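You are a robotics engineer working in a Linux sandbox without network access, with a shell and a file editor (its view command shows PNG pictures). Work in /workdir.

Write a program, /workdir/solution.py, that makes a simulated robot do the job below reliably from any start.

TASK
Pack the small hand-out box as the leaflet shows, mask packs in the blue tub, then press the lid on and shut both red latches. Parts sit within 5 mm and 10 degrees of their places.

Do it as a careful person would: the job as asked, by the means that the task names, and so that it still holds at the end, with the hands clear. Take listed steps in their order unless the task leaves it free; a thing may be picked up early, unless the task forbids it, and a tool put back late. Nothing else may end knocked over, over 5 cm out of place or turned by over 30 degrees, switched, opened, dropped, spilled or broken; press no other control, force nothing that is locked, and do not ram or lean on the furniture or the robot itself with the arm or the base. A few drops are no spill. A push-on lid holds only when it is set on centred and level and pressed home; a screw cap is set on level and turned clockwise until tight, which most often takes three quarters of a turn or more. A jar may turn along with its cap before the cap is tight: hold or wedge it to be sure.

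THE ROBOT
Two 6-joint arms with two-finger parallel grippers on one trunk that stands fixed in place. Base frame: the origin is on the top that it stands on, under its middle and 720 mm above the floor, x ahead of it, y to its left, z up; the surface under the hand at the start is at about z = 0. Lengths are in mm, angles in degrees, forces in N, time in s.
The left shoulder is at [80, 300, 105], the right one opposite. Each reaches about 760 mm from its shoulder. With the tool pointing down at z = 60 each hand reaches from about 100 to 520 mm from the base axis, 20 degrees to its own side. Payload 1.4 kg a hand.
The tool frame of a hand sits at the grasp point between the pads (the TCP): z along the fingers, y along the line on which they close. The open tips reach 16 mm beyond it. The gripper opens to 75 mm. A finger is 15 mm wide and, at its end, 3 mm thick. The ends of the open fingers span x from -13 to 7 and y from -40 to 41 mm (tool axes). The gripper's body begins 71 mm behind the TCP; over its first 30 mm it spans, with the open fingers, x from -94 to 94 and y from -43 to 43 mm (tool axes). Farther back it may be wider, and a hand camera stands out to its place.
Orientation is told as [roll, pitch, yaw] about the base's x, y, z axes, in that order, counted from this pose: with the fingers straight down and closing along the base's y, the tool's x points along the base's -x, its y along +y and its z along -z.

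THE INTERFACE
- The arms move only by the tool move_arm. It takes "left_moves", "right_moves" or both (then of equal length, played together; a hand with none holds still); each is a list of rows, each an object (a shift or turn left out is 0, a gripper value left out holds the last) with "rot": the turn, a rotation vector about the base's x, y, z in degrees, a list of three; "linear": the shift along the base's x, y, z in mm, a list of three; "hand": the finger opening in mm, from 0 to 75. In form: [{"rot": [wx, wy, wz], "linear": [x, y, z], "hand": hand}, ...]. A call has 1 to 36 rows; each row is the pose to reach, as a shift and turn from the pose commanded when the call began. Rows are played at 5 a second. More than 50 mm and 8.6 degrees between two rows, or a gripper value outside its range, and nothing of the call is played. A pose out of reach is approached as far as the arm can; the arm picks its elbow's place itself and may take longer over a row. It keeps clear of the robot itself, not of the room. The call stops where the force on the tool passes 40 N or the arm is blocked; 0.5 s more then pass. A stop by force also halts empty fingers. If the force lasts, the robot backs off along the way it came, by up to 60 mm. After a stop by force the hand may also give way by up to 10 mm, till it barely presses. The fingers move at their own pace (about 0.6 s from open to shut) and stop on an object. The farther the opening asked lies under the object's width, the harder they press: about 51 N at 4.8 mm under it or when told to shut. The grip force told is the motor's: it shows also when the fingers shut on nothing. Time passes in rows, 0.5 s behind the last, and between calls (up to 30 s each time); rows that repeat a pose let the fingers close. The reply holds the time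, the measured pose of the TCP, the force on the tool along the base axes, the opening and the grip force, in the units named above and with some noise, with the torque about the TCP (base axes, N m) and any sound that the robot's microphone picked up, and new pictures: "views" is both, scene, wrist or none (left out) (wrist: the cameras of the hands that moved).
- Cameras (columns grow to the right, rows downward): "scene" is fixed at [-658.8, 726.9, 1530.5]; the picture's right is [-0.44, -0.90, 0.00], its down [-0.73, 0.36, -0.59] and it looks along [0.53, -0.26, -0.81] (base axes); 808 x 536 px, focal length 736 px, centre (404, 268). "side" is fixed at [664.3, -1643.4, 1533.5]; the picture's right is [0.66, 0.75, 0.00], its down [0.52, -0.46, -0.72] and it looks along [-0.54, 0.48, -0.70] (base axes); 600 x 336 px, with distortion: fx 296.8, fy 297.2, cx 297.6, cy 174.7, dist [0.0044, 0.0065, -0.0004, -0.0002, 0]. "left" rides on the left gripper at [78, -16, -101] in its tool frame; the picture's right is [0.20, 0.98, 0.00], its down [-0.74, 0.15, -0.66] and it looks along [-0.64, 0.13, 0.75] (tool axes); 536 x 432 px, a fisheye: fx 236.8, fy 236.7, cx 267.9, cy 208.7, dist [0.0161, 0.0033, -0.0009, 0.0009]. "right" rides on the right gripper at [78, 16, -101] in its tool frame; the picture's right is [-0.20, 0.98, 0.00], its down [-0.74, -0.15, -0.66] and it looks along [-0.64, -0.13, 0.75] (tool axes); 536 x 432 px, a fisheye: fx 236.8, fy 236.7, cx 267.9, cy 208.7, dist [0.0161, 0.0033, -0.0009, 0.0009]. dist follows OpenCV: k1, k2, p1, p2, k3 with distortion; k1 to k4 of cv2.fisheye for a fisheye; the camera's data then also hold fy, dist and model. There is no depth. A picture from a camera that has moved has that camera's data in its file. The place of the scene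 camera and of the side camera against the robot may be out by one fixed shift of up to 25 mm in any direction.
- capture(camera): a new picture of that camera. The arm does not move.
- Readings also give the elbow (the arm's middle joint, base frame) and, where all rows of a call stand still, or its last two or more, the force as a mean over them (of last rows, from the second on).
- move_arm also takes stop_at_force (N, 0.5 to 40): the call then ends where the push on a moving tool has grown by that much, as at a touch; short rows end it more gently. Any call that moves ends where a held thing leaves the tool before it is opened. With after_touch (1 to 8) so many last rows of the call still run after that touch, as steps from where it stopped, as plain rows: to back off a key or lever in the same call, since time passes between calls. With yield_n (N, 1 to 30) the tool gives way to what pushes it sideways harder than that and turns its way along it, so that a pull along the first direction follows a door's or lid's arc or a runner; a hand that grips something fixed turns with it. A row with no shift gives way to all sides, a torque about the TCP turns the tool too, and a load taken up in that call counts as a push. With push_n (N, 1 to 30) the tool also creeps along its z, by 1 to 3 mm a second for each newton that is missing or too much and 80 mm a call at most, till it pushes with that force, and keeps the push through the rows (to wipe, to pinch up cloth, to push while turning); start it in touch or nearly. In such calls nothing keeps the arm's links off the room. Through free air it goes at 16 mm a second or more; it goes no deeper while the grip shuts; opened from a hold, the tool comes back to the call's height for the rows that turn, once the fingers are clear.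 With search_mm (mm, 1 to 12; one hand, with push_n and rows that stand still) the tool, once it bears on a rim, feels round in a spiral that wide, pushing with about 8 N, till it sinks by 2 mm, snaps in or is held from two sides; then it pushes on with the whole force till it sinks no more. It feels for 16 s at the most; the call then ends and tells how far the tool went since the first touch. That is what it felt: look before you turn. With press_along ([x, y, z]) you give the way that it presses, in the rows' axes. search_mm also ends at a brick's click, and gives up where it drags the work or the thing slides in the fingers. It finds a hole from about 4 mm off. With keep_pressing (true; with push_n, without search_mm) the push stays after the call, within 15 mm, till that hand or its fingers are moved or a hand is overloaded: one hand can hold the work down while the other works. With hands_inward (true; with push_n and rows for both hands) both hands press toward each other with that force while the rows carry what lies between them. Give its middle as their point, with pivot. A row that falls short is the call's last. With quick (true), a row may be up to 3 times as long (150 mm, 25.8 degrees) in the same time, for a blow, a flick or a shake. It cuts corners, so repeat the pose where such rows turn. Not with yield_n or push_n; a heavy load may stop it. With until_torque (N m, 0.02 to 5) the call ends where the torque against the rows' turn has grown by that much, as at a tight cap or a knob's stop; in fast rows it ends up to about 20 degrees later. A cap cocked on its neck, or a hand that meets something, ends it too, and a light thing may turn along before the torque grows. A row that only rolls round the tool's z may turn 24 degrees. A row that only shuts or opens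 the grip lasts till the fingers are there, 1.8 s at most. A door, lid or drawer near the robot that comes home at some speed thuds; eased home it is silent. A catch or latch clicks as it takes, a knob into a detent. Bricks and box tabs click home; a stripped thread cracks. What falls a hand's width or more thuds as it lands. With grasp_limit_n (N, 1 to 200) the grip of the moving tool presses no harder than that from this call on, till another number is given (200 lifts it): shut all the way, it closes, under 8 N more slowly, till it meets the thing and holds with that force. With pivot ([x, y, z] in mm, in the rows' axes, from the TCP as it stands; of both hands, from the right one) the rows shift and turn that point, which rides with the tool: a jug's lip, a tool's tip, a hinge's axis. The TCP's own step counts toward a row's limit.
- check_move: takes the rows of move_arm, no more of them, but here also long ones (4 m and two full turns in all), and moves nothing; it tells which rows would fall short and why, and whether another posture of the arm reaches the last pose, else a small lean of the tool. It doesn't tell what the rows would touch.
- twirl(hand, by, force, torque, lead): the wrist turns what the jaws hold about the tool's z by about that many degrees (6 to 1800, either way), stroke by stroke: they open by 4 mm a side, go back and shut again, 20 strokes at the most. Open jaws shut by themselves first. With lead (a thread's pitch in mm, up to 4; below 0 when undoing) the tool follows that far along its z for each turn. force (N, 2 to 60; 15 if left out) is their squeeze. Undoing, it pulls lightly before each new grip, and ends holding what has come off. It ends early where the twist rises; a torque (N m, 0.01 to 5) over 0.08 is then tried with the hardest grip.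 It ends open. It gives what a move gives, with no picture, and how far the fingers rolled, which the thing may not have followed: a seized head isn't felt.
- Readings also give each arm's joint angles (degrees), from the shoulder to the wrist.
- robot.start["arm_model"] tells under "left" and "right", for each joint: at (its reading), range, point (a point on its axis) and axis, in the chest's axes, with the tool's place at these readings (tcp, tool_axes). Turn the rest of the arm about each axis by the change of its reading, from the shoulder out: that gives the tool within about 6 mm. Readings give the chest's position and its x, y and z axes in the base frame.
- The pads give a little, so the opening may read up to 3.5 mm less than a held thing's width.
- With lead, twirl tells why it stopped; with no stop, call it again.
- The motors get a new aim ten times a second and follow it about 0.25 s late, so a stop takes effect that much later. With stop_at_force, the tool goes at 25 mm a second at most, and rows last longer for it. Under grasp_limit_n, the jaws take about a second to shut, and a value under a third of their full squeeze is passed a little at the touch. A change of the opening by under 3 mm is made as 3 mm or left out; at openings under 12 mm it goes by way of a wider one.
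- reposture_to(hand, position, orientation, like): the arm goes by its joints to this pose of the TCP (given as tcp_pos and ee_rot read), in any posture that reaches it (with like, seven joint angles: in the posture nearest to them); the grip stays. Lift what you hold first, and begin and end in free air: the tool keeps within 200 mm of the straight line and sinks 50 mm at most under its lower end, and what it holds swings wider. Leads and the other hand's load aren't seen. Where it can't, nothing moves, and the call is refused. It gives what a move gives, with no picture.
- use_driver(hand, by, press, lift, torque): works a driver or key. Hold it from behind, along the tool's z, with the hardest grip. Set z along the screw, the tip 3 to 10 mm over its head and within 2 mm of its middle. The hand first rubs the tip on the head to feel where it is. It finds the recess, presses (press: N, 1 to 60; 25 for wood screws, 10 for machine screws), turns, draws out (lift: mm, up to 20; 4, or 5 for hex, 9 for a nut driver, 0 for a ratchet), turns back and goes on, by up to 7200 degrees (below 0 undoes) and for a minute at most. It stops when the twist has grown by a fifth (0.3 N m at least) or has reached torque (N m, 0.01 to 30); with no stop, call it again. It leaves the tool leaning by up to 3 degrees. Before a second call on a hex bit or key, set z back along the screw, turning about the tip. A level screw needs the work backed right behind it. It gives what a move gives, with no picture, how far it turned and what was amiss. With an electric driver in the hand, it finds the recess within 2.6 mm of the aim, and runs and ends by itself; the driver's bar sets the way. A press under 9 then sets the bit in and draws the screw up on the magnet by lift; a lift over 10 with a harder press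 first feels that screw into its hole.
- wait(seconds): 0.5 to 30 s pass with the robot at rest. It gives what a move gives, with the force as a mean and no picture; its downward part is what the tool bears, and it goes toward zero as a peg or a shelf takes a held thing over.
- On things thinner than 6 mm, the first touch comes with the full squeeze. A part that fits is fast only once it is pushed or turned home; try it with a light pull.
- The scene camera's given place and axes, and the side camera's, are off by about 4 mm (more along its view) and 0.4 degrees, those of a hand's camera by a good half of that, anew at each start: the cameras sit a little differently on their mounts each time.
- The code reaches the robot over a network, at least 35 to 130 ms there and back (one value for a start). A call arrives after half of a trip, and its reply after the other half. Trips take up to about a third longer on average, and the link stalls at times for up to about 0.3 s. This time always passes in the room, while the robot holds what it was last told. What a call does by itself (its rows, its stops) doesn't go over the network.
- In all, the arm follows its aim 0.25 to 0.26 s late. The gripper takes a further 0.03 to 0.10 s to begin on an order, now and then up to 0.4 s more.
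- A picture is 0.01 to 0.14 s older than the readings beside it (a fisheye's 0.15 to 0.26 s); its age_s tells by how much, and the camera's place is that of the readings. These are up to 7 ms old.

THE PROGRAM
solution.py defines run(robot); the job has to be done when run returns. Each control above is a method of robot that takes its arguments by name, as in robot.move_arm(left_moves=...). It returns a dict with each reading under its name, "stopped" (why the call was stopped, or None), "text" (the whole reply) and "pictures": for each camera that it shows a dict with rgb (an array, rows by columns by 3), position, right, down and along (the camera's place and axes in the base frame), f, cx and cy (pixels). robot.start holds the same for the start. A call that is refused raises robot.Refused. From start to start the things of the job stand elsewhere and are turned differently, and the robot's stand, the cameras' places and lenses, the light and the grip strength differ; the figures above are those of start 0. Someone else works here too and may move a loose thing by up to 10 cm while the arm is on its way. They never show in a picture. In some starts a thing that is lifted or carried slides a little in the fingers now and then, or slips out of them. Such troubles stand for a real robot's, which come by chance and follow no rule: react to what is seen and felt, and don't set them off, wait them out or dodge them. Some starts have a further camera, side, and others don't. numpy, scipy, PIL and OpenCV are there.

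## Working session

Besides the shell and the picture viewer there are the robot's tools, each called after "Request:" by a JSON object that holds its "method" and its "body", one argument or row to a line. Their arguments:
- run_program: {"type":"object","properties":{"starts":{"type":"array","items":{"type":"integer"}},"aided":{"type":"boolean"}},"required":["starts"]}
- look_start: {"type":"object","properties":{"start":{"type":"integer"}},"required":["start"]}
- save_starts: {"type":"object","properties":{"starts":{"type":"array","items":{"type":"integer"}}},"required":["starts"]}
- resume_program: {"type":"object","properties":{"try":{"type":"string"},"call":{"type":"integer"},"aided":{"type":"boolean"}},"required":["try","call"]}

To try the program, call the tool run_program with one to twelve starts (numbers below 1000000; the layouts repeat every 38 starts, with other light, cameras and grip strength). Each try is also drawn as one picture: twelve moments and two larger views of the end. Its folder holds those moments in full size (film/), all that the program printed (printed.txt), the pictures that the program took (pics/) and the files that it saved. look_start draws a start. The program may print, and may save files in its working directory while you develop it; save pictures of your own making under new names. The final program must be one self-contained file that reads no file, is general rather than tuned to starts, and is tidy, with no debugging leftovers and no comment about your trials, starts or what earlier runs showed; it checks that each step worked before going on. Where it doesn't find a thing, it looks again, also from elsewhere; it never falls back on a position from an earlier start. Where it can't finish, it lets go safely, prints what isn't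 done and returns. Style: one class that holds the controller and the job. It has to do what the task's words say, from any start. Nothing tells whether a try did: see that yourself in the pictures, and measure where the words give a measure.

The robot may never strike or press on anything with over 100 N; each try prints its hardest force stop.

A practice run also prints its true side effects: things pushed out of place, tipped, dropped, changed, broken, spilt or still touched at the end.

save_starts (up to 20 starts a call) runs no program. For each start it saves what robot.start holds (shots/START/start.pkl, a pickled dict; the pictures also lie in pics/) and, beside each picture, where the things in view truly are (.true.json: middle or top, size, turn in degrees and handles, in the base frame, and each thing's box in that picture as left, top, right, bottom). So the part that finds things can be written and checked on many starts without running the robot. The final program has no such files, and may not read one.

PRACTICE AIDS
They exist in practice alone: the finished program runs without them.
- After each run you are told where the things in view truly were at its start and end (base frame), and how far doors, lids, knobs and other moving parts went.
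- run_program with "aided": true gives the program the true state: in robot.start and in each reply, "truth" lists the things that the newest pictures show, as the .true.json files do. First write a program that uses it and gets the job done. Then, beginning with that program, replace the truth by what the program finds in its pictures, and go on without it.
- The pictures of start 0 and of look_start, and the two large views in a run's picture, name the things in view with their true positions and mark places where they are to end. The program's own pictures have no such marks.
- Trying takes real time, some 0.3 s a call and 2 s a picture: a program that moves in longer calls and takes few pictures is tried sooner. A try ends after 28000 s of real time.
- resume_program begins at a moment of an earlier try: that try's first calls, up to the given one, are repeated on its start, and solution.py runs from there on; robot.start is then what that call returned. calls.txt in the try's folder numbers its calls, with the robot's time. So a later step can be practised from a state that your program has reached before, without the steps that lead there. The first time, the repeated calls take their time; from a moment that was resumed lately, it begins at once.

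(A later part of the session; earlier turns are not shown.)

```bash
cd /workdir/dev; cat shapes.py; sed -n 1,260p plan.py
```

```text
from core import *

# ---------------------------------------------------------------- shapes

GREY, GREEN, BLUE, ORANGE, RED, DARK, LIGHT = range(7)


def rounded(l, w, r, z, n=4):
    a = np.radians(np.linspace(0, 90, n))
    q = np.c_[l - r + r * np.cos(a), w - r + r * np.sin(a)]
    q = np.vstack([q, q[::-1] * (-1, 1), -q, q[::-1] * (1, -1)])
    return np.c_[q, np.full(len(q), float(z))]


def ring(r, z):
    return rounded(r, r, r, z, 6)


def slab(x0, x1, y0, y1, z0, z1):
    return np.array([[x0, y0, z0], [x1, y1, z1]], float)


def corners(b):
    return np.array([[x, y, z] for x in b[:, 0] for y in b[:, 1] for z in b[:, 2]])


def pebble(b, r):
    """Points on a block whose edges are rounded."""
    ways = unit(np.indices((2, 2, 2)).reshape(3, -1).T[1:] * 1.0)
    return np.vstack([c + np.sign(c - b.mean(0)) * (ways - 1) * r for c in corners(b)])


# A mark is a colour, a half width, points and, for print on a side, the axes along which that side faces outward.

def outline(colour, *points, facing=None):
    """A convex body that is seen as a patch of one colour."""
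    return colour, 0.0, np.vstack(points).astype(float), facing


def line(half, *points, colour=GREY, facing=None):
    """A bright strip along a polyline."""
    return colour, half, np.vstack(points).astype(float), facing


# The lid's height on the box, a latch's hinge as told from the lid, and the latch's plate, lip and tab.
SEAT = 70.2
HINGE = pose((163, 0, -17))
LATCH = [slab(-1.5, 27.7, -35, 35, -1.5, 1.5), slab(25.2, 27.7, -33.3, 33.3, 0, 17.8), slab(24.9, 27.4, -21.6, 21.6, -11.2, 0)]
OPEN_LATCH = np.array([[x, s * y, z] for x, y, z in ((158, 33.8, 59), (184.5, 33.8, 51.7), (190, 29.6, 68.3)) for s in (1, -1)])
# The slots of a row, and the ribs between them.
SLOTS, RIBS = np.arange(-2, 3) * 34.0, np.arange(-2.5, 3) * 34.0
# What the cameras see of each kind, in its own frame.
MARKS = {
    'box': [line(2.3, rounded(146.7, 105, 13.8, 73.9), (146.7, 91.2, 73.9)),
            *[line(1.5, (x, -92, 28.2), (x, 92, 28.2)) for x in (-20.6, 87.2, 119.3)],
            *[line(3.5, (-12, y, 19.8), (78, y, 19.8)) for y in RIBS],
            *[line(2.5, (95, y, 23.3), (111, y, 23.3)) for y in RIBS],
            *[outline(RED, OPEN_LATCH * (s, 1, 1)) for s in (1, -1)]],
    'tub': [outline(DARK, rounded(55.5, 94.5, 6, 41.9), rounded(52.9, 92.4, 6, 0)),
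            *[line(4, (-40, y, 18), (40, y, 18)) for y in RIBS]],
    'mask': [outline(GREEN, rounded(49.6, 8.5, 0.1, 56, 2)),
             *[outline(BLUE, corners(slab(-22.7, 22.7, y, y, 20.2, 41.9)), facing=(0, 1, 0)) for y in (-9, 9)],
             *[outline(GREEN, corners(slab(-48.6, 48.6, y, y, 1.8, 14.5)), facing=(0, 1, 0)) for y in (-9, 9)]],
    'wipes': [outline(BLUE, *[rounded(45.7 - i, 10 - i, 4.5 - i, z, 3) for i, z in ((4, 0), (0, 4), (0, 53.5), (4, 57.5))]),
              *[outline(ORANGE, rounded(30.2, 16.7, 6, y, 3)[:, [0, 2, 1]] + (0, 0, 28.6), facing=(0, 1, 0)) for y in (-10.5, 10.5)]],
    'bottle': [outline(ORANGE, ring(8.7, 50.5), ring(8.7, 65.4)),
               *[line(1.8, ring(13.1, z), (13.1, 0, z), colour=ORANGE, facing=(1, 1, 0)) for z in (9.9, 34)]],
    'lid': [outline(RED, pebble(slab(-60.5, 60.5, -8.7, 8.7, 26.3, 36), 2.3)),
            *[outline(RED, pebble(slab(s * 49.8, s * 59.9, -8.4, 8.4, 8.2, 29.3), 1)) for s in (1, -1)],
            *[outline(LIGHT, corners(slab(-121.8, 121.8, y - 7.6, y + 7.6, 8, 8))) for y in (-76.6, -40.8, 40.8, 76.6)]],
    'fingers': [(DARK, -1.0, np.array([(5.1, -18.9, -42), (3.5, -6.3, -9), (4.3, -1.9, 16),
                                       (4.3, 1.9, 16), (3.5, 6.3, -9), (5.1, 18.9, -42)]), None)],
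}
# The blocks that each kind is made of: those that hide what is behind them, and those that are seen through.
SOLIDS = {
    'box': [slab(-22, -19, -97, 97, 0, 28), slab(85.7, 88.7, -97, 97, 0, 28), slab(117.8, 120.8, -97, 97, 0, 28),
            *[slab(-20, 120, y - 3.5, y + 3.5, 0, 22) for y in RIBS], slab(157, 191, -35, 35, 51, 70), slab(-191, -157, -35, 35, 51, 70)],
    'tub': [slab(-56, -52, -95, 95, 0, 44), slab(52, 56, -95, 95, 0, 44), slab(-56, 56, -95, -91, 0, 44), slab(-56, 56, 91, 95, 0, 44),
            *[slab(-53, 53, y - 4.5, y + 4.5, 0, 19) for y in RIBS]],
    'mask': [slab(-50, 50, -9, 9, 0, 56)],
    'wipes': [slab(-44.5, 44.5, -10.5, 10.5, 0, 56), slab(-50, 50, -0.7, 0.7, 0, 56)],
    'bottle': [slab(-12, 12, -12, 12, 0, 45), slab(-8.5, 8.5, -8.5, 8.5, 45, 66)],
    'lid': [slab(-59, 59, -7.5, 7.5, 27, 35), slab(-59, -51, -7.5, 7.5, 8, 27), slab(51, 59, -7.5, 7.5, 8, 27)],
    'fingers': [slab(0, 0, 0, 0, 0, 0)],
}
CLEAR_SOLIDS = {
    'box': [slab(-150, -141, -107, 107, 0, 75), slab(141, 150, -107, 107, 0, 75),
            slab(-150, 150, -107, -99, 0, 75), slab(-150, 150, 99, 107, 0, 75)],
    'lid': [slab(-153, 153, -111, 111, 0, 7)],
}
BOUNDS = {kind: np.array([np.min(SOLIDS[kind] + CLEAR_SOLIDS.get(kind, []), (0, 1)), np.max(SOLIDS[kind] + CLEAR_SOLIDS.get(kind, []), (0, 1))])
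          for kind in SOLIDS}
BOUNDS['box'] = slab(-150, 150, -107, 107, 0, 75)
MIDDLE = {kind: bounds.mean(0) for kind, bounds in BOUNDS.items()}
# A finger's sections: place along the tool, back edge, thickness.
FINGER = ((16.5, -10, 2.8), (-9, -31, 7), (-38, -65, 18), (-54, -94, 24))


def finger(width, side, part):
    """Corners of one of the three convex pieces of a finger, in tool axes."""
    return np.array([[x, side * (width / 2 + y), z] for z, back, thick in FINGER[part:part + 2]
                     for x in (7.5, back) for y in (0, thick)])


def limbs(hand, tool):
    """The parts of an arm with its tool at a pose, each as a pose and blocks."""
    q = ik(hand, tool)
    points, R = chain(hand, q)[0], rz(-SIDE[hand] * q[0])
    return [(pose(points[1], R @ ry(q[1])), [slab(-45, 45, -50, 50, -45, 305)]),
            (pose(points[2], R @ ry(q[1] + q[2] - 90)), [slab(-40, 285, -45, 45, -20, 100)]),
            (tool, [slab(-32, 10, -38, 38, -20, 2), slab(-70, 10, -50, 50, -60, -20),
                    slab(-100, 100, -50, 50, -130, -60), slab(-95, 5, -50, 50, -260, -130)])]
from find import *

# ---------------------------------------------------------------- planning

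# How far each kind goes straight down into its place.
ENTRY = {'tub': 50.0, 'mask': 46.0, 'wipes': 30.0, 'bottle': 30.0, 'lid': 14.0}
# The gap at each pad on the way to a thing and after letting it go.
OPEN, RELEASE = 7.0, 3.0
TIP = 16.5
# How far hand and load keep above all else on their way over the table.
HEADROOM = 16.0
# How far the hand may lean across its closing line when it takes a thing; the thing then tips to meet the pads.
LEANS = {'tub': (0, 12, 22, 32, 42), 'mask': (0, -12, 12, -22, 22, -32, 32), 'bottle': (0,), 'lid': (0, -10, 10)}
LEANS['wipes'] = LEANS['mask']
DRAG_LEANS = (0, -12, 12, -24, 24, -34, 34, -44, 44)
# The camera mast and the arms' feet.
FIXTURES = [slab(-51, 51, -51, 51, 0, 57), slab(-35, 35, -35, 35, 0, 96), slab(-90, 19, -19, 19, 0, 700)] + [
    b + (60, y, 0) for y in (-300, 300) for b in (slab(-40, 40, -105, 105, 0, 22), slab(-62, 62, -62, 62, 0, 160))]

# The room that the turning shoulders take, and the layer over the table in which things stand.
SHOULDERS = [slab(-75, 75, -75, 75, 0, 220) + (60, y, 0) for y in (-300, 300)], np.eye(4)
LAYER = [slab(-900, 1100, -1200, 1200, 0, 85)], np.eye(4)
# Poses from which to take a closer look at something.
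STATIONS = {hand: np.array([polar(hand, out, r, z, pitch, turn) for out in range(-70, 81, 15) for r in range(130, 490, 50)
                            for z in (140, 200) for pitch in (-40, -20, 0, 15) for turn in range(-100, 101, 50)]) for hand in SIDE}


class Grip:
    """A way to take a thing: the tool's pose G in the thing's frame, and the thickness between the pads. The hand comes
    from the thing's top, turned by R and then tilted about its closing line. The fingertips pass the point at by depth.
    A bar, which has no wall below it, is taken less deep when the hand leans."""

    def __init__(self, at, R, tilt, thickness, cost, depth, flip=0, bar=False):
        self.at, self.across, self.up, self.by_top = np.array(at, float), R[:, 1], R[:, 2], R[2, 2] > 0.9
        self.G = pose(at, R @ rz(flip) @ ry(tilt) @ DOWN) @ pose((0, 0, depth - TIP))
        self.tilt, self.thickness, self.cost, self.depth, self.bar = tilt, thickness, cost + (tilt / 30) ** 2, depth, bar

    def leaned(self, lean):
        leaning = rotv(lean * np.cross(self.up, self.across))
        return pose(self.at, leaning) @ pose(-self.at) @ self.G @ pose((0, 0, -self.bar * min(abs(lean) / 4, 5)))

    def opening(self, lean, room=OPEN):
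        if self.bar:
            return self.thickness + 2 * room
        return min((self.thickness + 2 * room + 2 * self.depth * abs(np.sin(np.radians(lean)))) / np.cos(np.radians(lean)), 75)


TILTS = np.arange(-42, 43, 7)
PACKS = {'mask': 18, 'wipes': 21}
GRIPS = {
    'bottle': [Grip((0, 0, 58), rz(0), t, 17.5, 0, 9.5) for t in TILTS],
    'lid': [Grip((x, 0, 31), rz(0), t, 18, abs(x) / 15, 13.5, bar=True) for t in TILTS for x in (0, -15, 15, -30, 30)],
    'tub': [Grip((54, y, 37), rz(-90), t, 3, abs(y) / 40, 10.5, f) for t in TILTS[1:-1] for f in (0, 180) for y in np.arange(-72, 73, 18)]
           + [Grip((x, 93, 37), rz(0), t, 3, 1 + abs(x) / 40, 10.5, f) for t in TILTS[1:-1] for f in (0, 180) for x in (0, -25, 25)],
    **{kind: [Grip((x, 0, 47), rz(0), t, thickness, (x / 25) ** 2, 11.5) for t in TILTS for x in (0, -17, 17, -32, 32)]
       for kind, thickness in PACKS.items()},
}
# Ways to pick up what has fallen over, in sets of one thickness: a pack from its face, or from its bottom or end.
HOLDS = {
    'bottle': [[Grip((0, 0, 19), ry(90), t, 26, 0, 6, f) for t in TILTS[::2] for f in (0, 180)]],
    **{kind: [[Grip((x, 0, 28), rx(-90), t, 56, 1 - abs(x) / 30, 4.5, f) for t in TILTS[::2] for f in (0, 180) for x in (-28, -12, 12, 28)],
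              [Grip(at, R, t, thickness, 0, 11.5, f) for t in TILTS[::2] for f in (0, 180)
               for at, R in (((-15, 0, 9), rx(180)), ((15, 0, 9), rx(180)), ((37, 0, 22), ry(90)))]] for kind, thickness in PACKS.items()},
}


def turns(kind):
    """The turns that leave a thing looking the same."""
    return np.array([flat(0, 0, a) for a in range(0, 360, 15 if kind == 'bottle' else 180)])


def slanted(place, end, angle, shift):
    """A pack's pose near its place, with one end (1 or -1) dipped by an angle and that end's lower corner shifted outward."""
    return place @ pose((end * (50 + shift), 0, 0), ry(end * angle)) @ pose((-end * 50, 0, 0))


def hand_points(width):
    """Points on the hand, each with the room that it wants."""
    along, back, thick = np.array(FINGER).T
    points = []
    for z in (16.5, 10, 4, -2, -9, -16, -23, -30, -38, -46, -54, -70):
        b, t = np.interp(-z, -along, back), np.interp(-z, -along, thick)
        points += [(x, s * (width / 2 + y), z, max(0, -z / 14 - 1)) for x in np.linspace(7, b, 2 + int((7 - b) / 14))
                   for s in (1, -1) for y in ((0, t) if x in (7, b) else (t,))]
    points += [(x, y, -78, 8) for x in (-90, -65, -40, -15, 5) for y in (-40, 0, 40)]
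    points += [(80, y, -103, 22) for y in (-14, 14)] + [(35, 0, -108, 20)] + [(-44, 0, z, 48) for z in (-120, -165)]
    return np.array(points, float)


def thing_points(thing, T):
    """Points round the bottom and the top of a thing at T."""
    low, high = thing.bounds
    V = corners(np.array([low, high if thing.kind != 'lid' else high * (1, 1, 0.3)]))
    parts = [spread(V, np.array([0, 2, 6, 4, 0]) + k, 14.0) for k in (0, 1)]
    P = np.vstack([V] + [V[a] + (V[b] - V[a]) * f for a, b, f in parts])
    return np.c_[apply(T, P), np.zeros(len(P))]


class Room:
    """Solids on the table as upright prisms. One that is as long as it is wide counts as round."""

    def __init__(self, placed):
        self.prisms = []
        for solids, T in [(FIXTURES, np.eye(4))] + placed:
            axis = T[:3, np.argmin(np.abs(T[2, :2]) + (0, 0.2))]
            R = rz(np.degrees(np.arctan2(axis[1], axis[0])))
            for solid in solids:
                P = apply(T, corners(solid)) @ R
                half = np.ptp(P, axis=0)[:2] / 2
                radius = half.min() if np.ptp(half) < 1 else 0
                self.prisms.append((R[:2, :2], (P.max(0) + P.min(0))[:2] / 2, half - radius, radius, P[:, 2].max()))

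    def clearance(self, Ts, points, enough=12.0):
        """For each pose, the least room that the points riding on it have."""
        P = carried(Ts, points)
        low = P[..., 2] - points[:, 3]
        lowest, span = low.min(1), (norm(points[:, :3]) + points[:, 3]).max() + enough
        out = np.minimum(lowest + 1, enough)
        for R, middle, half, radius, top in self.prisms:
            near = np.flatnonzero((lowest < top + enough) & (np.max(np.abs(Ts[:, :2, 3] @ R - middle) - half, 1) < span + radius))
            i, j = np.nonzero(low[near] < top + enough)
            if len(i):
                x, y = (np.abs(P[near[i], j, :2] @ R - middle) - half).T
                aside = np.where((x > 0) & (y > 0), np.hypot(x, y), np.maximum(x, y)) - radius - points[j, 3]
                np.minimum.at(out, near[i], np.maximum(aside, low[near[i], j] - top))
        return out


def leaflet_depth(Ts, points):
    """How deep the points come into the region where the leaflet stands."""
    P = carried(Ts, points)
    return np.max(np.minimum(P[..., 0] + points[:, 3] - 550 - 0.4 * P[..., 2], 200 - P[..., 1]), 1).clip(0)


def shoulder_depth(hand, Ts, points):
    """How deep the points come into the margin that the robot keeps round the arm's own shoulder."""
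    P = carried(Ts, points) - shoulder(hand)
    return np.max(np.minimum(78 - norm(P[..., :2]), 70 - P[..., 2]) + points[:, 3], 1).clip(0)


def finger_edges(R):
    """The four long edges of the closed fingers, held as R, from their tips up."""
    return np.array([[(x, s * thick, z) for z, back, thick in FINGER for x in [(7.5, back)[k]]] for k in (0, 1) for s in (1, -1)]) @ R.T


def overhang(R):
    """How far from upright the inner side of such fingers is near the tips. The more, the better it lifts a latch."""
    edges = finger_edges(R)
    low, high = [min(np.interp(edges[:, 0, 2].max() + z, edge[:, 2], edge[:, 0]) for edge in edges) for z in (3, 11)]
    return np.degrees(np.arctan2(high - low, 8))


def behind_latch(R, angle):
    """Where such fingers bear on a latch from outside when it stands at an angle; told from its hinge."""
    edges = finger_edges(R)
    points = np.vstack([corners(part) for part in LATCH]) @ ry(angle)
    past = np.interp(angle, (-12, 90), (9, 4))
    inner = edges[np.argsort([np.interp(edges[:, 0, 2].max() + past, edge[:, 2], edge[:, 0]) for edge in edges])[:2]]
    height = points[-2, 2] - past - inner[:, 0, 2].mean()
    out = max(np.max(points[:, 0] - np.interp(points[:, 2] - height, edge[:, 2], edge[:, 0], left=99)) for edge in edges)
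    return pose((out, -np.interp(points[-2, 2] - height, inner[0, :, 2], inner[:, :, 1].mean(0)), height), R)


def before_latch(R, rise):
    """Where such fingers pass by an open latch on their way down to it."""
    return pose((9 + min(rise, 20) * np.tan(np.radians(overhang(R))), 0, rise)) @ behind_latch(R, -12)


def on_latch(R, angle):
    """Where closed fingers, held as R, stand on a latch's lip; told from its hinge."""
    tip = corners(slab(-10, 7.5, -2.8, 2.8, TIP, TIP)) @ R.T
    lowest = np.average(tip, 0, np.exp(-tip[:, 2]))
    return pose(ry(-angle) @ (27.7, 0, 11.5) - lowest, R)


def attitudes(tilts, spins):
    """Ways to hold the hand at a latch: tilted to point inward, leaning along the hinge, and spun."""
    return [(tilt, lean, ry(tilt) @ rx(lean) @ rz(spin) @ DOWN) for tilt in tilts for lean in range(-45, 46, 15) for spin in spins]


# The ways to swing a latch up and to press it home: how awkward each is, and poses that the tool comes to.
SWINGS = [(((overhang(R) - 40) / 8) ** 2 + (lean / 40) ** 2, [before_latch(R, 0), before_latch(R, 25), behind_latch(R, 35), behind_latch(R, 85)])
          for _, lean, R in attitudes(range(18, 55, 6), range(-90, 91, 30)) if 10 < overhang(R) < 46]
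PRESSES = [(((tilt - 10) / 12) ** 2 + (lean / 16) ** 2, [on_latch(R, 82)]) for tilt, lean, R in attitudes(range(-16, 25, 8), (0, 90, -90, 180))]


class Carry:
    """One trip of a thing: who takes it and how, and where it goes. Both turns are of its like turns."""

    def __init__(self, cost=np.inf, hand=None, thing=None, grip=None, lean=0, turn=None, place=None, end_turn=None, drag=False):
        self.cost, self.hand, self.thing, self.grip, self.lean = cost, hand, thing, grip, lean
        self.turn, self.place, self.end_turn, self.drag = turn, place, end_turn, drag


def cheapest(carries):
    return min(carries, key=lambda carry: carry.cost, default=Carry())


class Planner(Finder):
    """A scene that can also work out how to carry its things."""

    def standing(self, *without):
        """What is in the hand's way. A pack in its slot gives way a little."""
        return [([b * (1, 0.75 if t.packed and t.kind in ('mask', 'wipes') else 1, 1) for b in t.solids + t.clear_solids], t.T)
                for t in self.things if not t.holder and t not in without]

    def readings(self, hand, Ts):
        return ik(hand, inv(self.foot(hand)) @ Ts) - self.errors[hand][:6]

    def eased(self, hand, T):
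        """T, with the tool pitched outward as far as the wrist needs it."""
        axis = unit(np.cross(T[:3, 3] - shoulder(hand), UP))
        tries = np.tile(T, (45, 1, 1))
        tries[:, :3, :3] = Rotation.from_rotvec(np.outer(np.arange(45), axis), degrees=True).as_matrix() @ T[:3, :3]
        q = self.readings(hand, tries)
        return tries[np.argmax(np.minimum(np.minimum(HIGH[3] - q[:, 3], q[:, 2] - LOW[2]), 3))]

    def aloft(self, hand, T, points):
        """T, raised until the points on the hand are clear of all that stands on the table."""
        top = max([75] + [t.top() for t in self.things if not t.holder])
        for _ in range(3):
            lowest = np.min(apply(T, points[:, :3])[:, 2] - points[:, 3])
            T = self.eased(hand, raised(T, max(top + HEADROOM - lowest, 0)))
        return T

    def climb(self, hand, T, points, least=0):
        """Poses from T straight up."""
        top = self.aloft(hand, raised(T, least), points)
        rises = np.linspace(0, top[2, 3] - T[2, 3], 2 + int((top[2, 3] - T[2, 3]) / 15))[1:-1]
        return [T] + [self.eased(hand, raised(T, rise)) for rise in rises] + [top]

    def wall_depth(self, Ts, points):
        return np.max(carried(Ts, points)[..., 1] + points[:, 3] + 12 - self.wall, 1).clip(0)

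    def trespass(self, Ts, points):
        """How badly the points on a hand, or the wrist over them, come too near the leaflet or the wall."""
        return leaflet_depth(Ts, points) + 8 * self.wall_depth(Ts, np.vstack([points, (-CRANK, 0, -HAND - WRIST, 88)]))

    def faults(self, Ts, points):
        """How much too near the points on a hand come to anything at each of the poses."""
        return self.trespass(Ts, points) + 4 * (12 - Room(self.standing() + [SHOULDERS]).clearance(Ts, points))

    def route(self, hand, start, goal, points, stops):
        """Tool poses from start to goal: up, across and down, drawing the hand in or out where the way asks for it.
        The more often the arm has been stopped on its way, the farther the hand is drawn in."""
        up, down = self.climb(hand, start, points), self.climb(hand, goal, points)[::-1]
        a, b = ik(hand, up[-1]), ik(hand, down[0])
        found = []
        for k, r in enumerate([(None, 380, 300, 220), (300, 220), (220,)][stops]):
            bend = 0 if r is None else (ik(hand, polar(hand, 0, r, 170, -10)) - (a + b) / 2) * (0, 1, 1, 1, 1, 0)
            shares = np.linspace(0, 1, 3 + int(np.abs(b - a).max() / 6))[1:-1]
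            way = np.array([self.aloft(hand, fk(hand, a + (b - a) * f + bend * np.sin(np.pi * f) ** 0.7), points) for f in shares])
            fault = self.faults(way, points).max()
            found.append((fault + 6 * k, way))
            if fault < 6:
                break
        return up + list(min(found, key=lambda f: f[0])[1]) + down

    def visit_costs(self, hand, Ts, room, width, straight):
        """What it costs to come down to each of the tool poses; infinite where the arm can't."""
```

```bash
cd /workdir/dev; sed -n 260,520p plan.py
```

```text
        """What it costs to come down to each of the tool poses; infinite where the arm can't."""
        shape, Ts = Ts.shape[:-2], Ts.reshape(-1, 4, 4)
        q = self.readings(hand, Ts)
        slack = np.minimum(margin(q), margin(self.readings(hand, raised(Ts, straight))))
        cost, points = np.full(len(Ts), np.inf), hand_points(width)
        at_mast = (q[:, 0] > 79) & (q[:, 1] > -15)
        possible = np.flatnonzero((slack > 2.5) & (np.abs(q[:, 0]) < 112) & ~at_mast)
        for k in np.array_split(possible, 1 + len(possible) // 1000) if len(possible) else []:
            clear = room.clearance(Ts[k], points)
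            cost[k] = np.where(clear > 1.2, 6 / clear.clip(1) + 4 / (slack[k] - 1) + (np.maximum(55 - q[k, 2], 0) / 20) ** 2
                               + (q[k, 5] / 130) ** 4 + self.trespass(Ts[k], points) / 15 + shoulder_depth(hand, Ts[k], points) / 3, np.inf)
        return cost.reshape(shape)

    def can_visit(self, hand, load, Ts):
        """Whether the arm reaches the tool poses with the hand clear of all but its load."""
        Ts = np.array(Ts)
        clear = Room(self.standing()).clearance(Ts, hand_points(load.grip.thickness))
        return margin(self.readings(hand, Ts)).min() > 0 and clear.min() > -1

    def viewpoints(self, at):
        """A hand, and three poses from which its camera has a free view of a point, from near by and from different sides."""
        found = []
        for hand, Ts in STATIONS.items():
            eyes = Ts @ self.mount[hand]
            rays = at - eyes[:, :3, 3]
            right, down, along = np.einsum('nij,ni->jn', eyes[:, :3, :3], rays)
            aside, below = np.degrees(np.arctan2((right, down), along))
            hidden = np.any([behind(at, eyes[:, :3, 3], T, solids, 0).any(1) for solids, T in self.standing() + [SHOULDERS]], 0)
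            cost = (self.visit_costs(hand, Ts, Room([LAYER]), 0, 0) + 8 * ramp(-SIDE[hand] * Ts[:, 1, 3], 40, 160) + 5 * hidden
                    + (norm(rays) / 170) ** 2 + (aside / 28) ** 2 + ((below + 24) / 14) ** 2)
            total, views = 0, []
            for _ in range(3):
                k = np.argmin(cost)
                total, views = total + cost[k], views + [Ts[k]]
                cost = cost + 8 * ramp(unit(rays) @ unit(rays[k]), 0.72, 0.95)
            found.append((total, hand, views))
        return min(found, key=lambda f: f[0])[1:]

    def in_box(self, thing):
        box = self.kit()[0]
        return np.all(np.abs(apply(inv(box.T), thing.middle()))[:2] < box.bounds[1, :2])

    def opening(self, thing, grip, lean):
        """How wide the fingers go to take a thing; less wide in the crowded box."""
        return grip.opening(lean, RELEASE + 0.5 if self.in_box(thing) and thing.middle()[2] < 55 else OPEN)

    def options(self, hand, kind, grips, places, room, use, width, straight, lean=0):
        """The cost of a visit for each of the places, the grips in use and the like turns."""
        S = turns(kind)
        cost = np.full((len(places), len(grips), len(S)), np.inf)
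        if len(use):
            Ts = np.array(places)[:, None, None] @ S[None, None] @ np.array([grips[g].leaned(lean) for g in use])[None, :, None]
            cost[:, use] = self.visit_costs(hand, Ts, room, width, straight) + (grips is not GRIPS[kind]) * 30 * Ts[..., 2, 1] ** 2
        return cost

    def tipping(self, thing, grip, lean):
        """For each like turn, what it costs that a thing has to tip to meet the pads of a leaning hand."""
        tipped = raised(thing.T @ turns(thing.kind) @ grip.leaned(lean) @ inv(grip.G), 3)
        cramped = Room(self.standing(thing)).clearance(tipped, thing_points(thing, np.eye(4))) < 0
        return (lean / 14) ** 2 + cramped * (thing.kind in PACKS) * abs(lean) / 4

    def takes(self, hand, thing, grips, leans, use=None):
        """For each of the grips: the cost of taking a thing where it is, with the best turn and lean."""
        kind, use = thing.kind, range(len(grips)) if use is None else use
        room = Room(self.standing(thing) + [(thing.solids if kind == 'tub' else thing.clear_solids, thing.T)])
        cost = np.stack([self.options(hand, kind, grips, [thing.T], room, use, self.opening(thing, grips[0], lean), 25, lean)[0]
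                         + self.tipping(thing, grips[0], lean) for lean in leans], 1)
        lean, turn = np.unravel_index(cost.reshape(len(grips), -1).argmin(1), cost.shape[1:])
        tries = thing.tries[hand]
        wary = tries * (1.5 + 2 * np.random.default_rng(tries).random(len(grips)))
        return cost.min((1, 2)) + wary + [g.cost for g in grips], turns(kind)[turn], np.array(leans)[lean]

    def puts(self, hand, thing, places, use=None, straight=None):
        """For each place and grip: the cost of putting a thing there with the best turn, and that turn."""
        grips = GRIPS[thing.kind]
        cost = self.options(hand, thing.kind, grips, places, Room(self.standing(thing)), range(len(grips)) if use is None else use,
                            grips[0].thickness + 2 * RELEASE, ENTRY[thing.kind] if straight is None else straight)
        return cost.min(2), turns(thing.kind)[cost.argmin(2)]

    def pick_up(self, thing):
        """The cheapest way to get a thing into a hand, wherever it is to go then."""
        sets, leans = (HOLDS.get(thing.kind, []), (0, -9, 9)) if thing.fallen() else ([GRIPS[thing.kind]], LEANS[thing.kind])
        found = []
        for hand in SIDE:
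            for grips in sets:
                take, starts, lean = self.takes(hand, thing, grips, leans)
                found += [Carry(take[g], hand, thing, grips[g], lean[g], starts[g]) for g in np.argsort(take)[:8] if take[g] < np.inf]
        for carry in found if thing.fallen() else []:
            carry.cost += self.handover(thing, carry.hand, inv(carry.grip.G), carry.grip.thickness).cost / 2
        return cheapest(found)

    def handover(self, thing, giver, held, thickness):
        """Where in the air the other hand can best take by its top a thing that lies as held in the giver's, and how."""
        taker, kind, room = other(giver), thing.kind, Room([LAYER])
        attitudes = Rotation.from_euler('yxz', np.mgrid[-90:91:30, -90:91:30, 0:360:20].reshape(3, -1).T, degrees=True).as_matrix()
        poses = np.array([pose((x, y, 180), R) for x in (250, 320, 390) for y in (-60, 0, 60) for R in attitudes]) @ pose(-MIDDLE[kind])

        def visits(hand, tools, width):
            Ts = tools[:, None] @ np.array([np.eye(4), pose((0, 0, -80))])
            inward = (tools[:, 1, 3] - 170 * tools[:, 1, 2] - 44 * tools[:, 1, 0]) * -SIDE[hand]
            return self.visit_costs(hand, Ts, room, width, 0).max(1) + ramp(inward, -100, 60) * 4

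        cost = visits(giver, poses @ inv(held), 75) + 2 * (1 - poses[:, 2, 2])
        cost += thing.tries[taker] * 2 * np.random.default_rng(thing.tries[taker]).random(len(cost))
        poses, cost = poses[np.argsort(cost)[:1500]], np.sort(cost)[:1500]
        theirs, found = hand_points(min(thickness + 14, 75)), []
        for grip in [grip for grip in GRIPS[kind] if grip.tilt in (-14, 0, 14)]:
            for S in turns(kind)[::3 if kind == 'bottle' else 1]:
                mine = hand_points(grip.opening(0))
                apart = np.min(norm(apply(held @ S @ grip.G, mine[:, :3])[:, None] - theirs[:, :3]) - mine[:, 3:] - theirs[:, 3])
                if apart > 10:
                    total = cost + visits(taker, poses @ S @ grip.G, 40) + grip.cost + 30 / (apart - 5)
                    found.append(Carry(total.min(), taker, None, grip, 0, S, poses[np.argmin(total)]))
        return cheapest(found)

    def direct(self, things, places):
        """The cheapest way to carry one of the things to one of the places."""
        kind, found = things[0].kind, []
        for hand in SIDE:
            put, ends = self.puts(hand, things[0], places)
            for thing in things:
                take, starts, leans = self.takes(hand, thing, GRIPS[kind], LEANS[kind], np.flatnonzero(np.isfinite(put).any(0)))
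                p, g = np.unravel_index(np.argmin(put + take), put.shape)
                found.append(Carry(put[p, g] + take[g], hand, thing, GRIPS[kind][g], leans[g], starts[g], places[p], ends[p, g]))
        return cheapest(found)

    def free(self, thing, Ts):
        """Which of the poses leave room on the table all round a thing."""
        points = thing_points(thing, np.eye(4))
        points = np.vstack([points, points * (0.5, 0.5, 1, 1)])
        others = [(t.solids + [t.bounds], raised(t.T, 150)) for t in self.things if not t.holder and t is not thing]
        return Room(others + [SHOULDERS]).clearance(raised(Ts, 20), points, 20) - self.wall_depth(Ts, points) > 14

    def spots(self, thing):
        """Poses where a thing can be stood for a new grip: on the table and, for the tub, on the empty rack."""
        yaws = {'bottle': [0], 'tub': range(0, 180, 20), 'lid': range(0, 180, 20)}.get(thing.kind, range(0, 180, 30))
        spots = np.array([flat(x, self.wall - y, a) for x in range(130, 540, 40) for y in range(200, 1300, 40) for a in yaws])
        spots = spots[leaflet_depth(spots, thing_points(thing, np.eye(4))) == 0]
        spots = spots[self.free(thing, spots)]
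        box = self.all('box')[0]
        spots = spots[np.argsort(norm(spots[:, :2, 3] - box.T[:2, 3]) + 0.3 * norm(spots[:, :2, 3] - thing.T[:2, 3]))][:600]
        spots = list(spots[np.random.default_rng(0).permutation(len(spots))[:150]])
        if thing.kind == 'tub' and not any(t.packed for t in self.things):
            spots += [box.T @ flat(14, 0, a, 28.2) for a in (70, 80, 90, 100, 110)]
        return spots

    def aside(self, hand, thing, tool):
        """A pose in which to put a carried thing down on the table near by: upright if it is held by its top."""
        held, rest = thing.T, np.eye(4)
        if not thing.grip.by_top:
            rest = laid(thing.kind, pose(R=DOWN) @ pose(-thing.middle()) @ held)
        thing.T = tool @ held
        spots = np.array([spot @ S @ rest for spot in self.spots(thing) if spot[2, 3] == 0 for S in turns(thing.kind)])
        thing.T = held
        cost = self.visit_costs(hand, spots @ inv(held), Room(self.standing()), thing.grip.opening(0), 15) + 9 * ~self.free(thing, spots)
        return spots[np.argmin(cost + norm(spots[:, :2, 3] - tool[:2, 3]) / 150)]

    def drags(self, thing):
        """Poses to which a thing can be slid toward the arms."""
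        ends = []
        for d in [(x, y, 0, 0, 0, a) for x in range(-280, -20, 50) for y in range(-150, 151, 50) for a in range(-60, 61, 20)]:
            way = np.array([nudge(thing.T, np.multiply(d, f)) for f in (0.3, 0.65, 1)])
            ends.append(way)
        ends = np.array(ends)
        return list(ends[self.free(thing, ends.reshape(-1, 4, 4)).reshape(-1, 3).all(1), 2])

    def onward(self, thing, spots, places):
        """What it would cost to carry a thing on from each of the spots."""
        kind, cost = thing.kind, 25 + norm(np.array(spots)[:, :2, 3] - places[0][:2, 3]) / 30
        for hand in SIDE:
            put = self.puts(hand, thing, places)[0].min(0) + [g.cost for g in GRIPS[kind]]
            use = [g for g in np.argsort(put)[:14] if put[g] < np.inf]
            take = self.options(hand, kind, GRIPS[kind], spots, Room(self.standing(thing)), use, GRIPS[kind][0].opening(0), 25).min(2)
            cost = np.minimum(cost, (take + put).min(1))
        return cost

    def relay(self, thing, places):
        """The cheapest first trip of a way over a free spot."""
        kind, spots, found = thing.kind, self.spots(thing), []
        onward = self.onward(thing, spots, places) if spots else None
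        for hand in SIDE if spots else []:
            take, starts, leans = self.takes(hand, thing, GRIPS[kind], LEANS[kind])
            put, ends = self.puts(hand, thing, spots, [g for g in np.argsort(take)[:24] if take[g] < np.inf], 15)
            total = put + take + onward[:, None]
            p, g = np.unravel_index(np.argmin(total), total.shape)
            found.append(Carry(total[p, g], hand, thing, GRIPS[kind][g], leans[g], starts[g], spots[p], ends[p, g]))
        return cheapest(found)

    def draw_near(self, thing, places):
        """The cheapest way to draw a thing nearer over the table."""
        ends = np.array(self.drags(thing))
        if not len(ends):
            return Carry()
        return self.slide(thing, ends, self.onward(thing, ends, places) + np.array([norm(gap(T, thing.T)) for T in ends]) / 100)

    def slide(self, thing, ends, onward):
        """The cheapest way to slide a thing to one of the ends, each with its onward cost."""
        kind, found = thing.kind, []
        for hand in SIDE:
            take, starts, leans = self.takes(hand, thing, GRIPS[kind], DRAG_LEANS)
            for g in [g for g in np.argsort(take)[:6] if take[g] < np.inf]:
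                tools = ends @ starts[g] @ GRIPS[kind][g].leaned(leans[g])
                total = self.visit_costs(hand, tools, Room(self.standing(thing)), 35, 20) + onward + take[g] / 2
                p = np.argmin(total)
                found.append(Carry(total[p], hand, thing, GRIPS[kind][g], leans[g], starts[g], ends[p], starts[g], drag=True))
        return cheapest(found)

    def choose(self, things, places):
        """The next trip that brings one of the things to one of the places, or nearer to it. What has fallen over is
        only picked up, and so is a thing that stands in the way of one that can't be got at."""
        standing = sorted([t for t in things if not t.fallen()], key=lambda t: norm(t.T[:2, 3] - places[0][:2, 3]))
        best, detour = self.direct(standing, places) if standing else Carry(), Carry()
        for thing in standing if best.cost > 11 else []:
            if detour.cost > 20:
                detour = cheapest([detour, self.relay(thing, places)] + [self.draw_near(thing, places) for _ in range(thing.kind == 'lid')])
        best = detour if detour.cost + 3 < best.cost else best
        if best.cost == np.inf:
            best = cheapest([self.pick_up(thing) for thing in things if thing.fallen()])
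        if best.cost == np.inf:
            near = [t for t in self.things if t not in self.kit() + things and any(
                norm(t.middle() - thing.middle()) < norm(t.bounds[1] - MIDDLE[t.kind]) + 90 for thing in things)]
            best = cheapest([self.pick_up(thing) for thing in near])
        return best

    def latching(self, hinge):
        """What it costs to shut a latch, with the hand and its attitudes to swing the latch up and to press it home."""
        found = []
        for hand in SIDE:
            swing, press = [self.visit_costs(hand, hinge @ np.array([poses for _, poses in ways]), Room([]), 0, 12).max(1)
                            + [cost for cost, _ in ways] for ways in (SWINGS, PRESSES)]
            R, pressings = SWINGS[np.argmin(swing)][1][0][:3, :3], np.array([poses[0][:3, :3] for _, poses in PRESSES])
            press += norm(vec(R.T @ pressings)) / 150
            found.append((swing.min() + press.min(), hand, R, pressings[np.argmin(press)]))
        return min(found, key=lambda plan: plan[0])

    def slides(self, lid, moves, latches):
        """Where the closed box gets to by those of the moves that keep it as clear of the fixtures and the leaflet as it is.
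        The latches reach out so far from its middle."""
        parts = [rounded(150, 107, 14, -70, 6)] + [np.c_[np.full(8, x), np.linspace(-35, 35, 8), np.full(8, -34)] for x in (-latches, latches)]
        points = np.pad(np.vstack(parts) + (0, 0, 20), ((0, 0), (0, 1)))
        ways = np.array([[nudge(lid.T, np.multiply(move, share)) for share in np.linspace(0, 1, 7)] for move in moves])
        Ts = ways.reshape(-1, 4, 4)
        clear = (Room([]).clearance(Ts, points) - leaflet_depth(Ts, points)).reshape(len(ways), -1)
        return ways[clear.min(1) > min(clear[0, 0], 8) - 1, -1]

    def make_room(self, lid, latches):
        """The way to slide and turn the closed box, if one of the latches is hard to get at where it stands."""
        def cost(T):
            return sum(self.latching(T @ turn @ HINGE)[0] for turn in latches)

        if cost(lid.T) < 4.2 * len(latches):
            return None
        ends = self.slides(lid, [(x, y, 0, 0, 0, a) for x in (0, 25) for y in (-30, 0, 30) for a in range(-60, 61, 15)], 193)
        carry = self.slide(lid, ends, np.array([cost(T) + norm(gap(T, lid.T)) / 50 for T in ends]))
        return carry if carry.cost < cost(lid.T) else None

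    def bring_home(self, lid, home):
        """The way to slide the closed box back to where it stood."""
        moves = [gap(home, lid.T) + (x, 0, 0, 0, 0, a) for x in (0, 16) for a in (-10, 0, 10)]
        ends = self.slides(lid, [np.zeros(6)] + [np.multiply(move, share) for move in moves for share in (0.5, 1)], 178)
        return self.slide(lid, ends, np.array([norm(gap(T, home)) / 4 for T in ends]))
```

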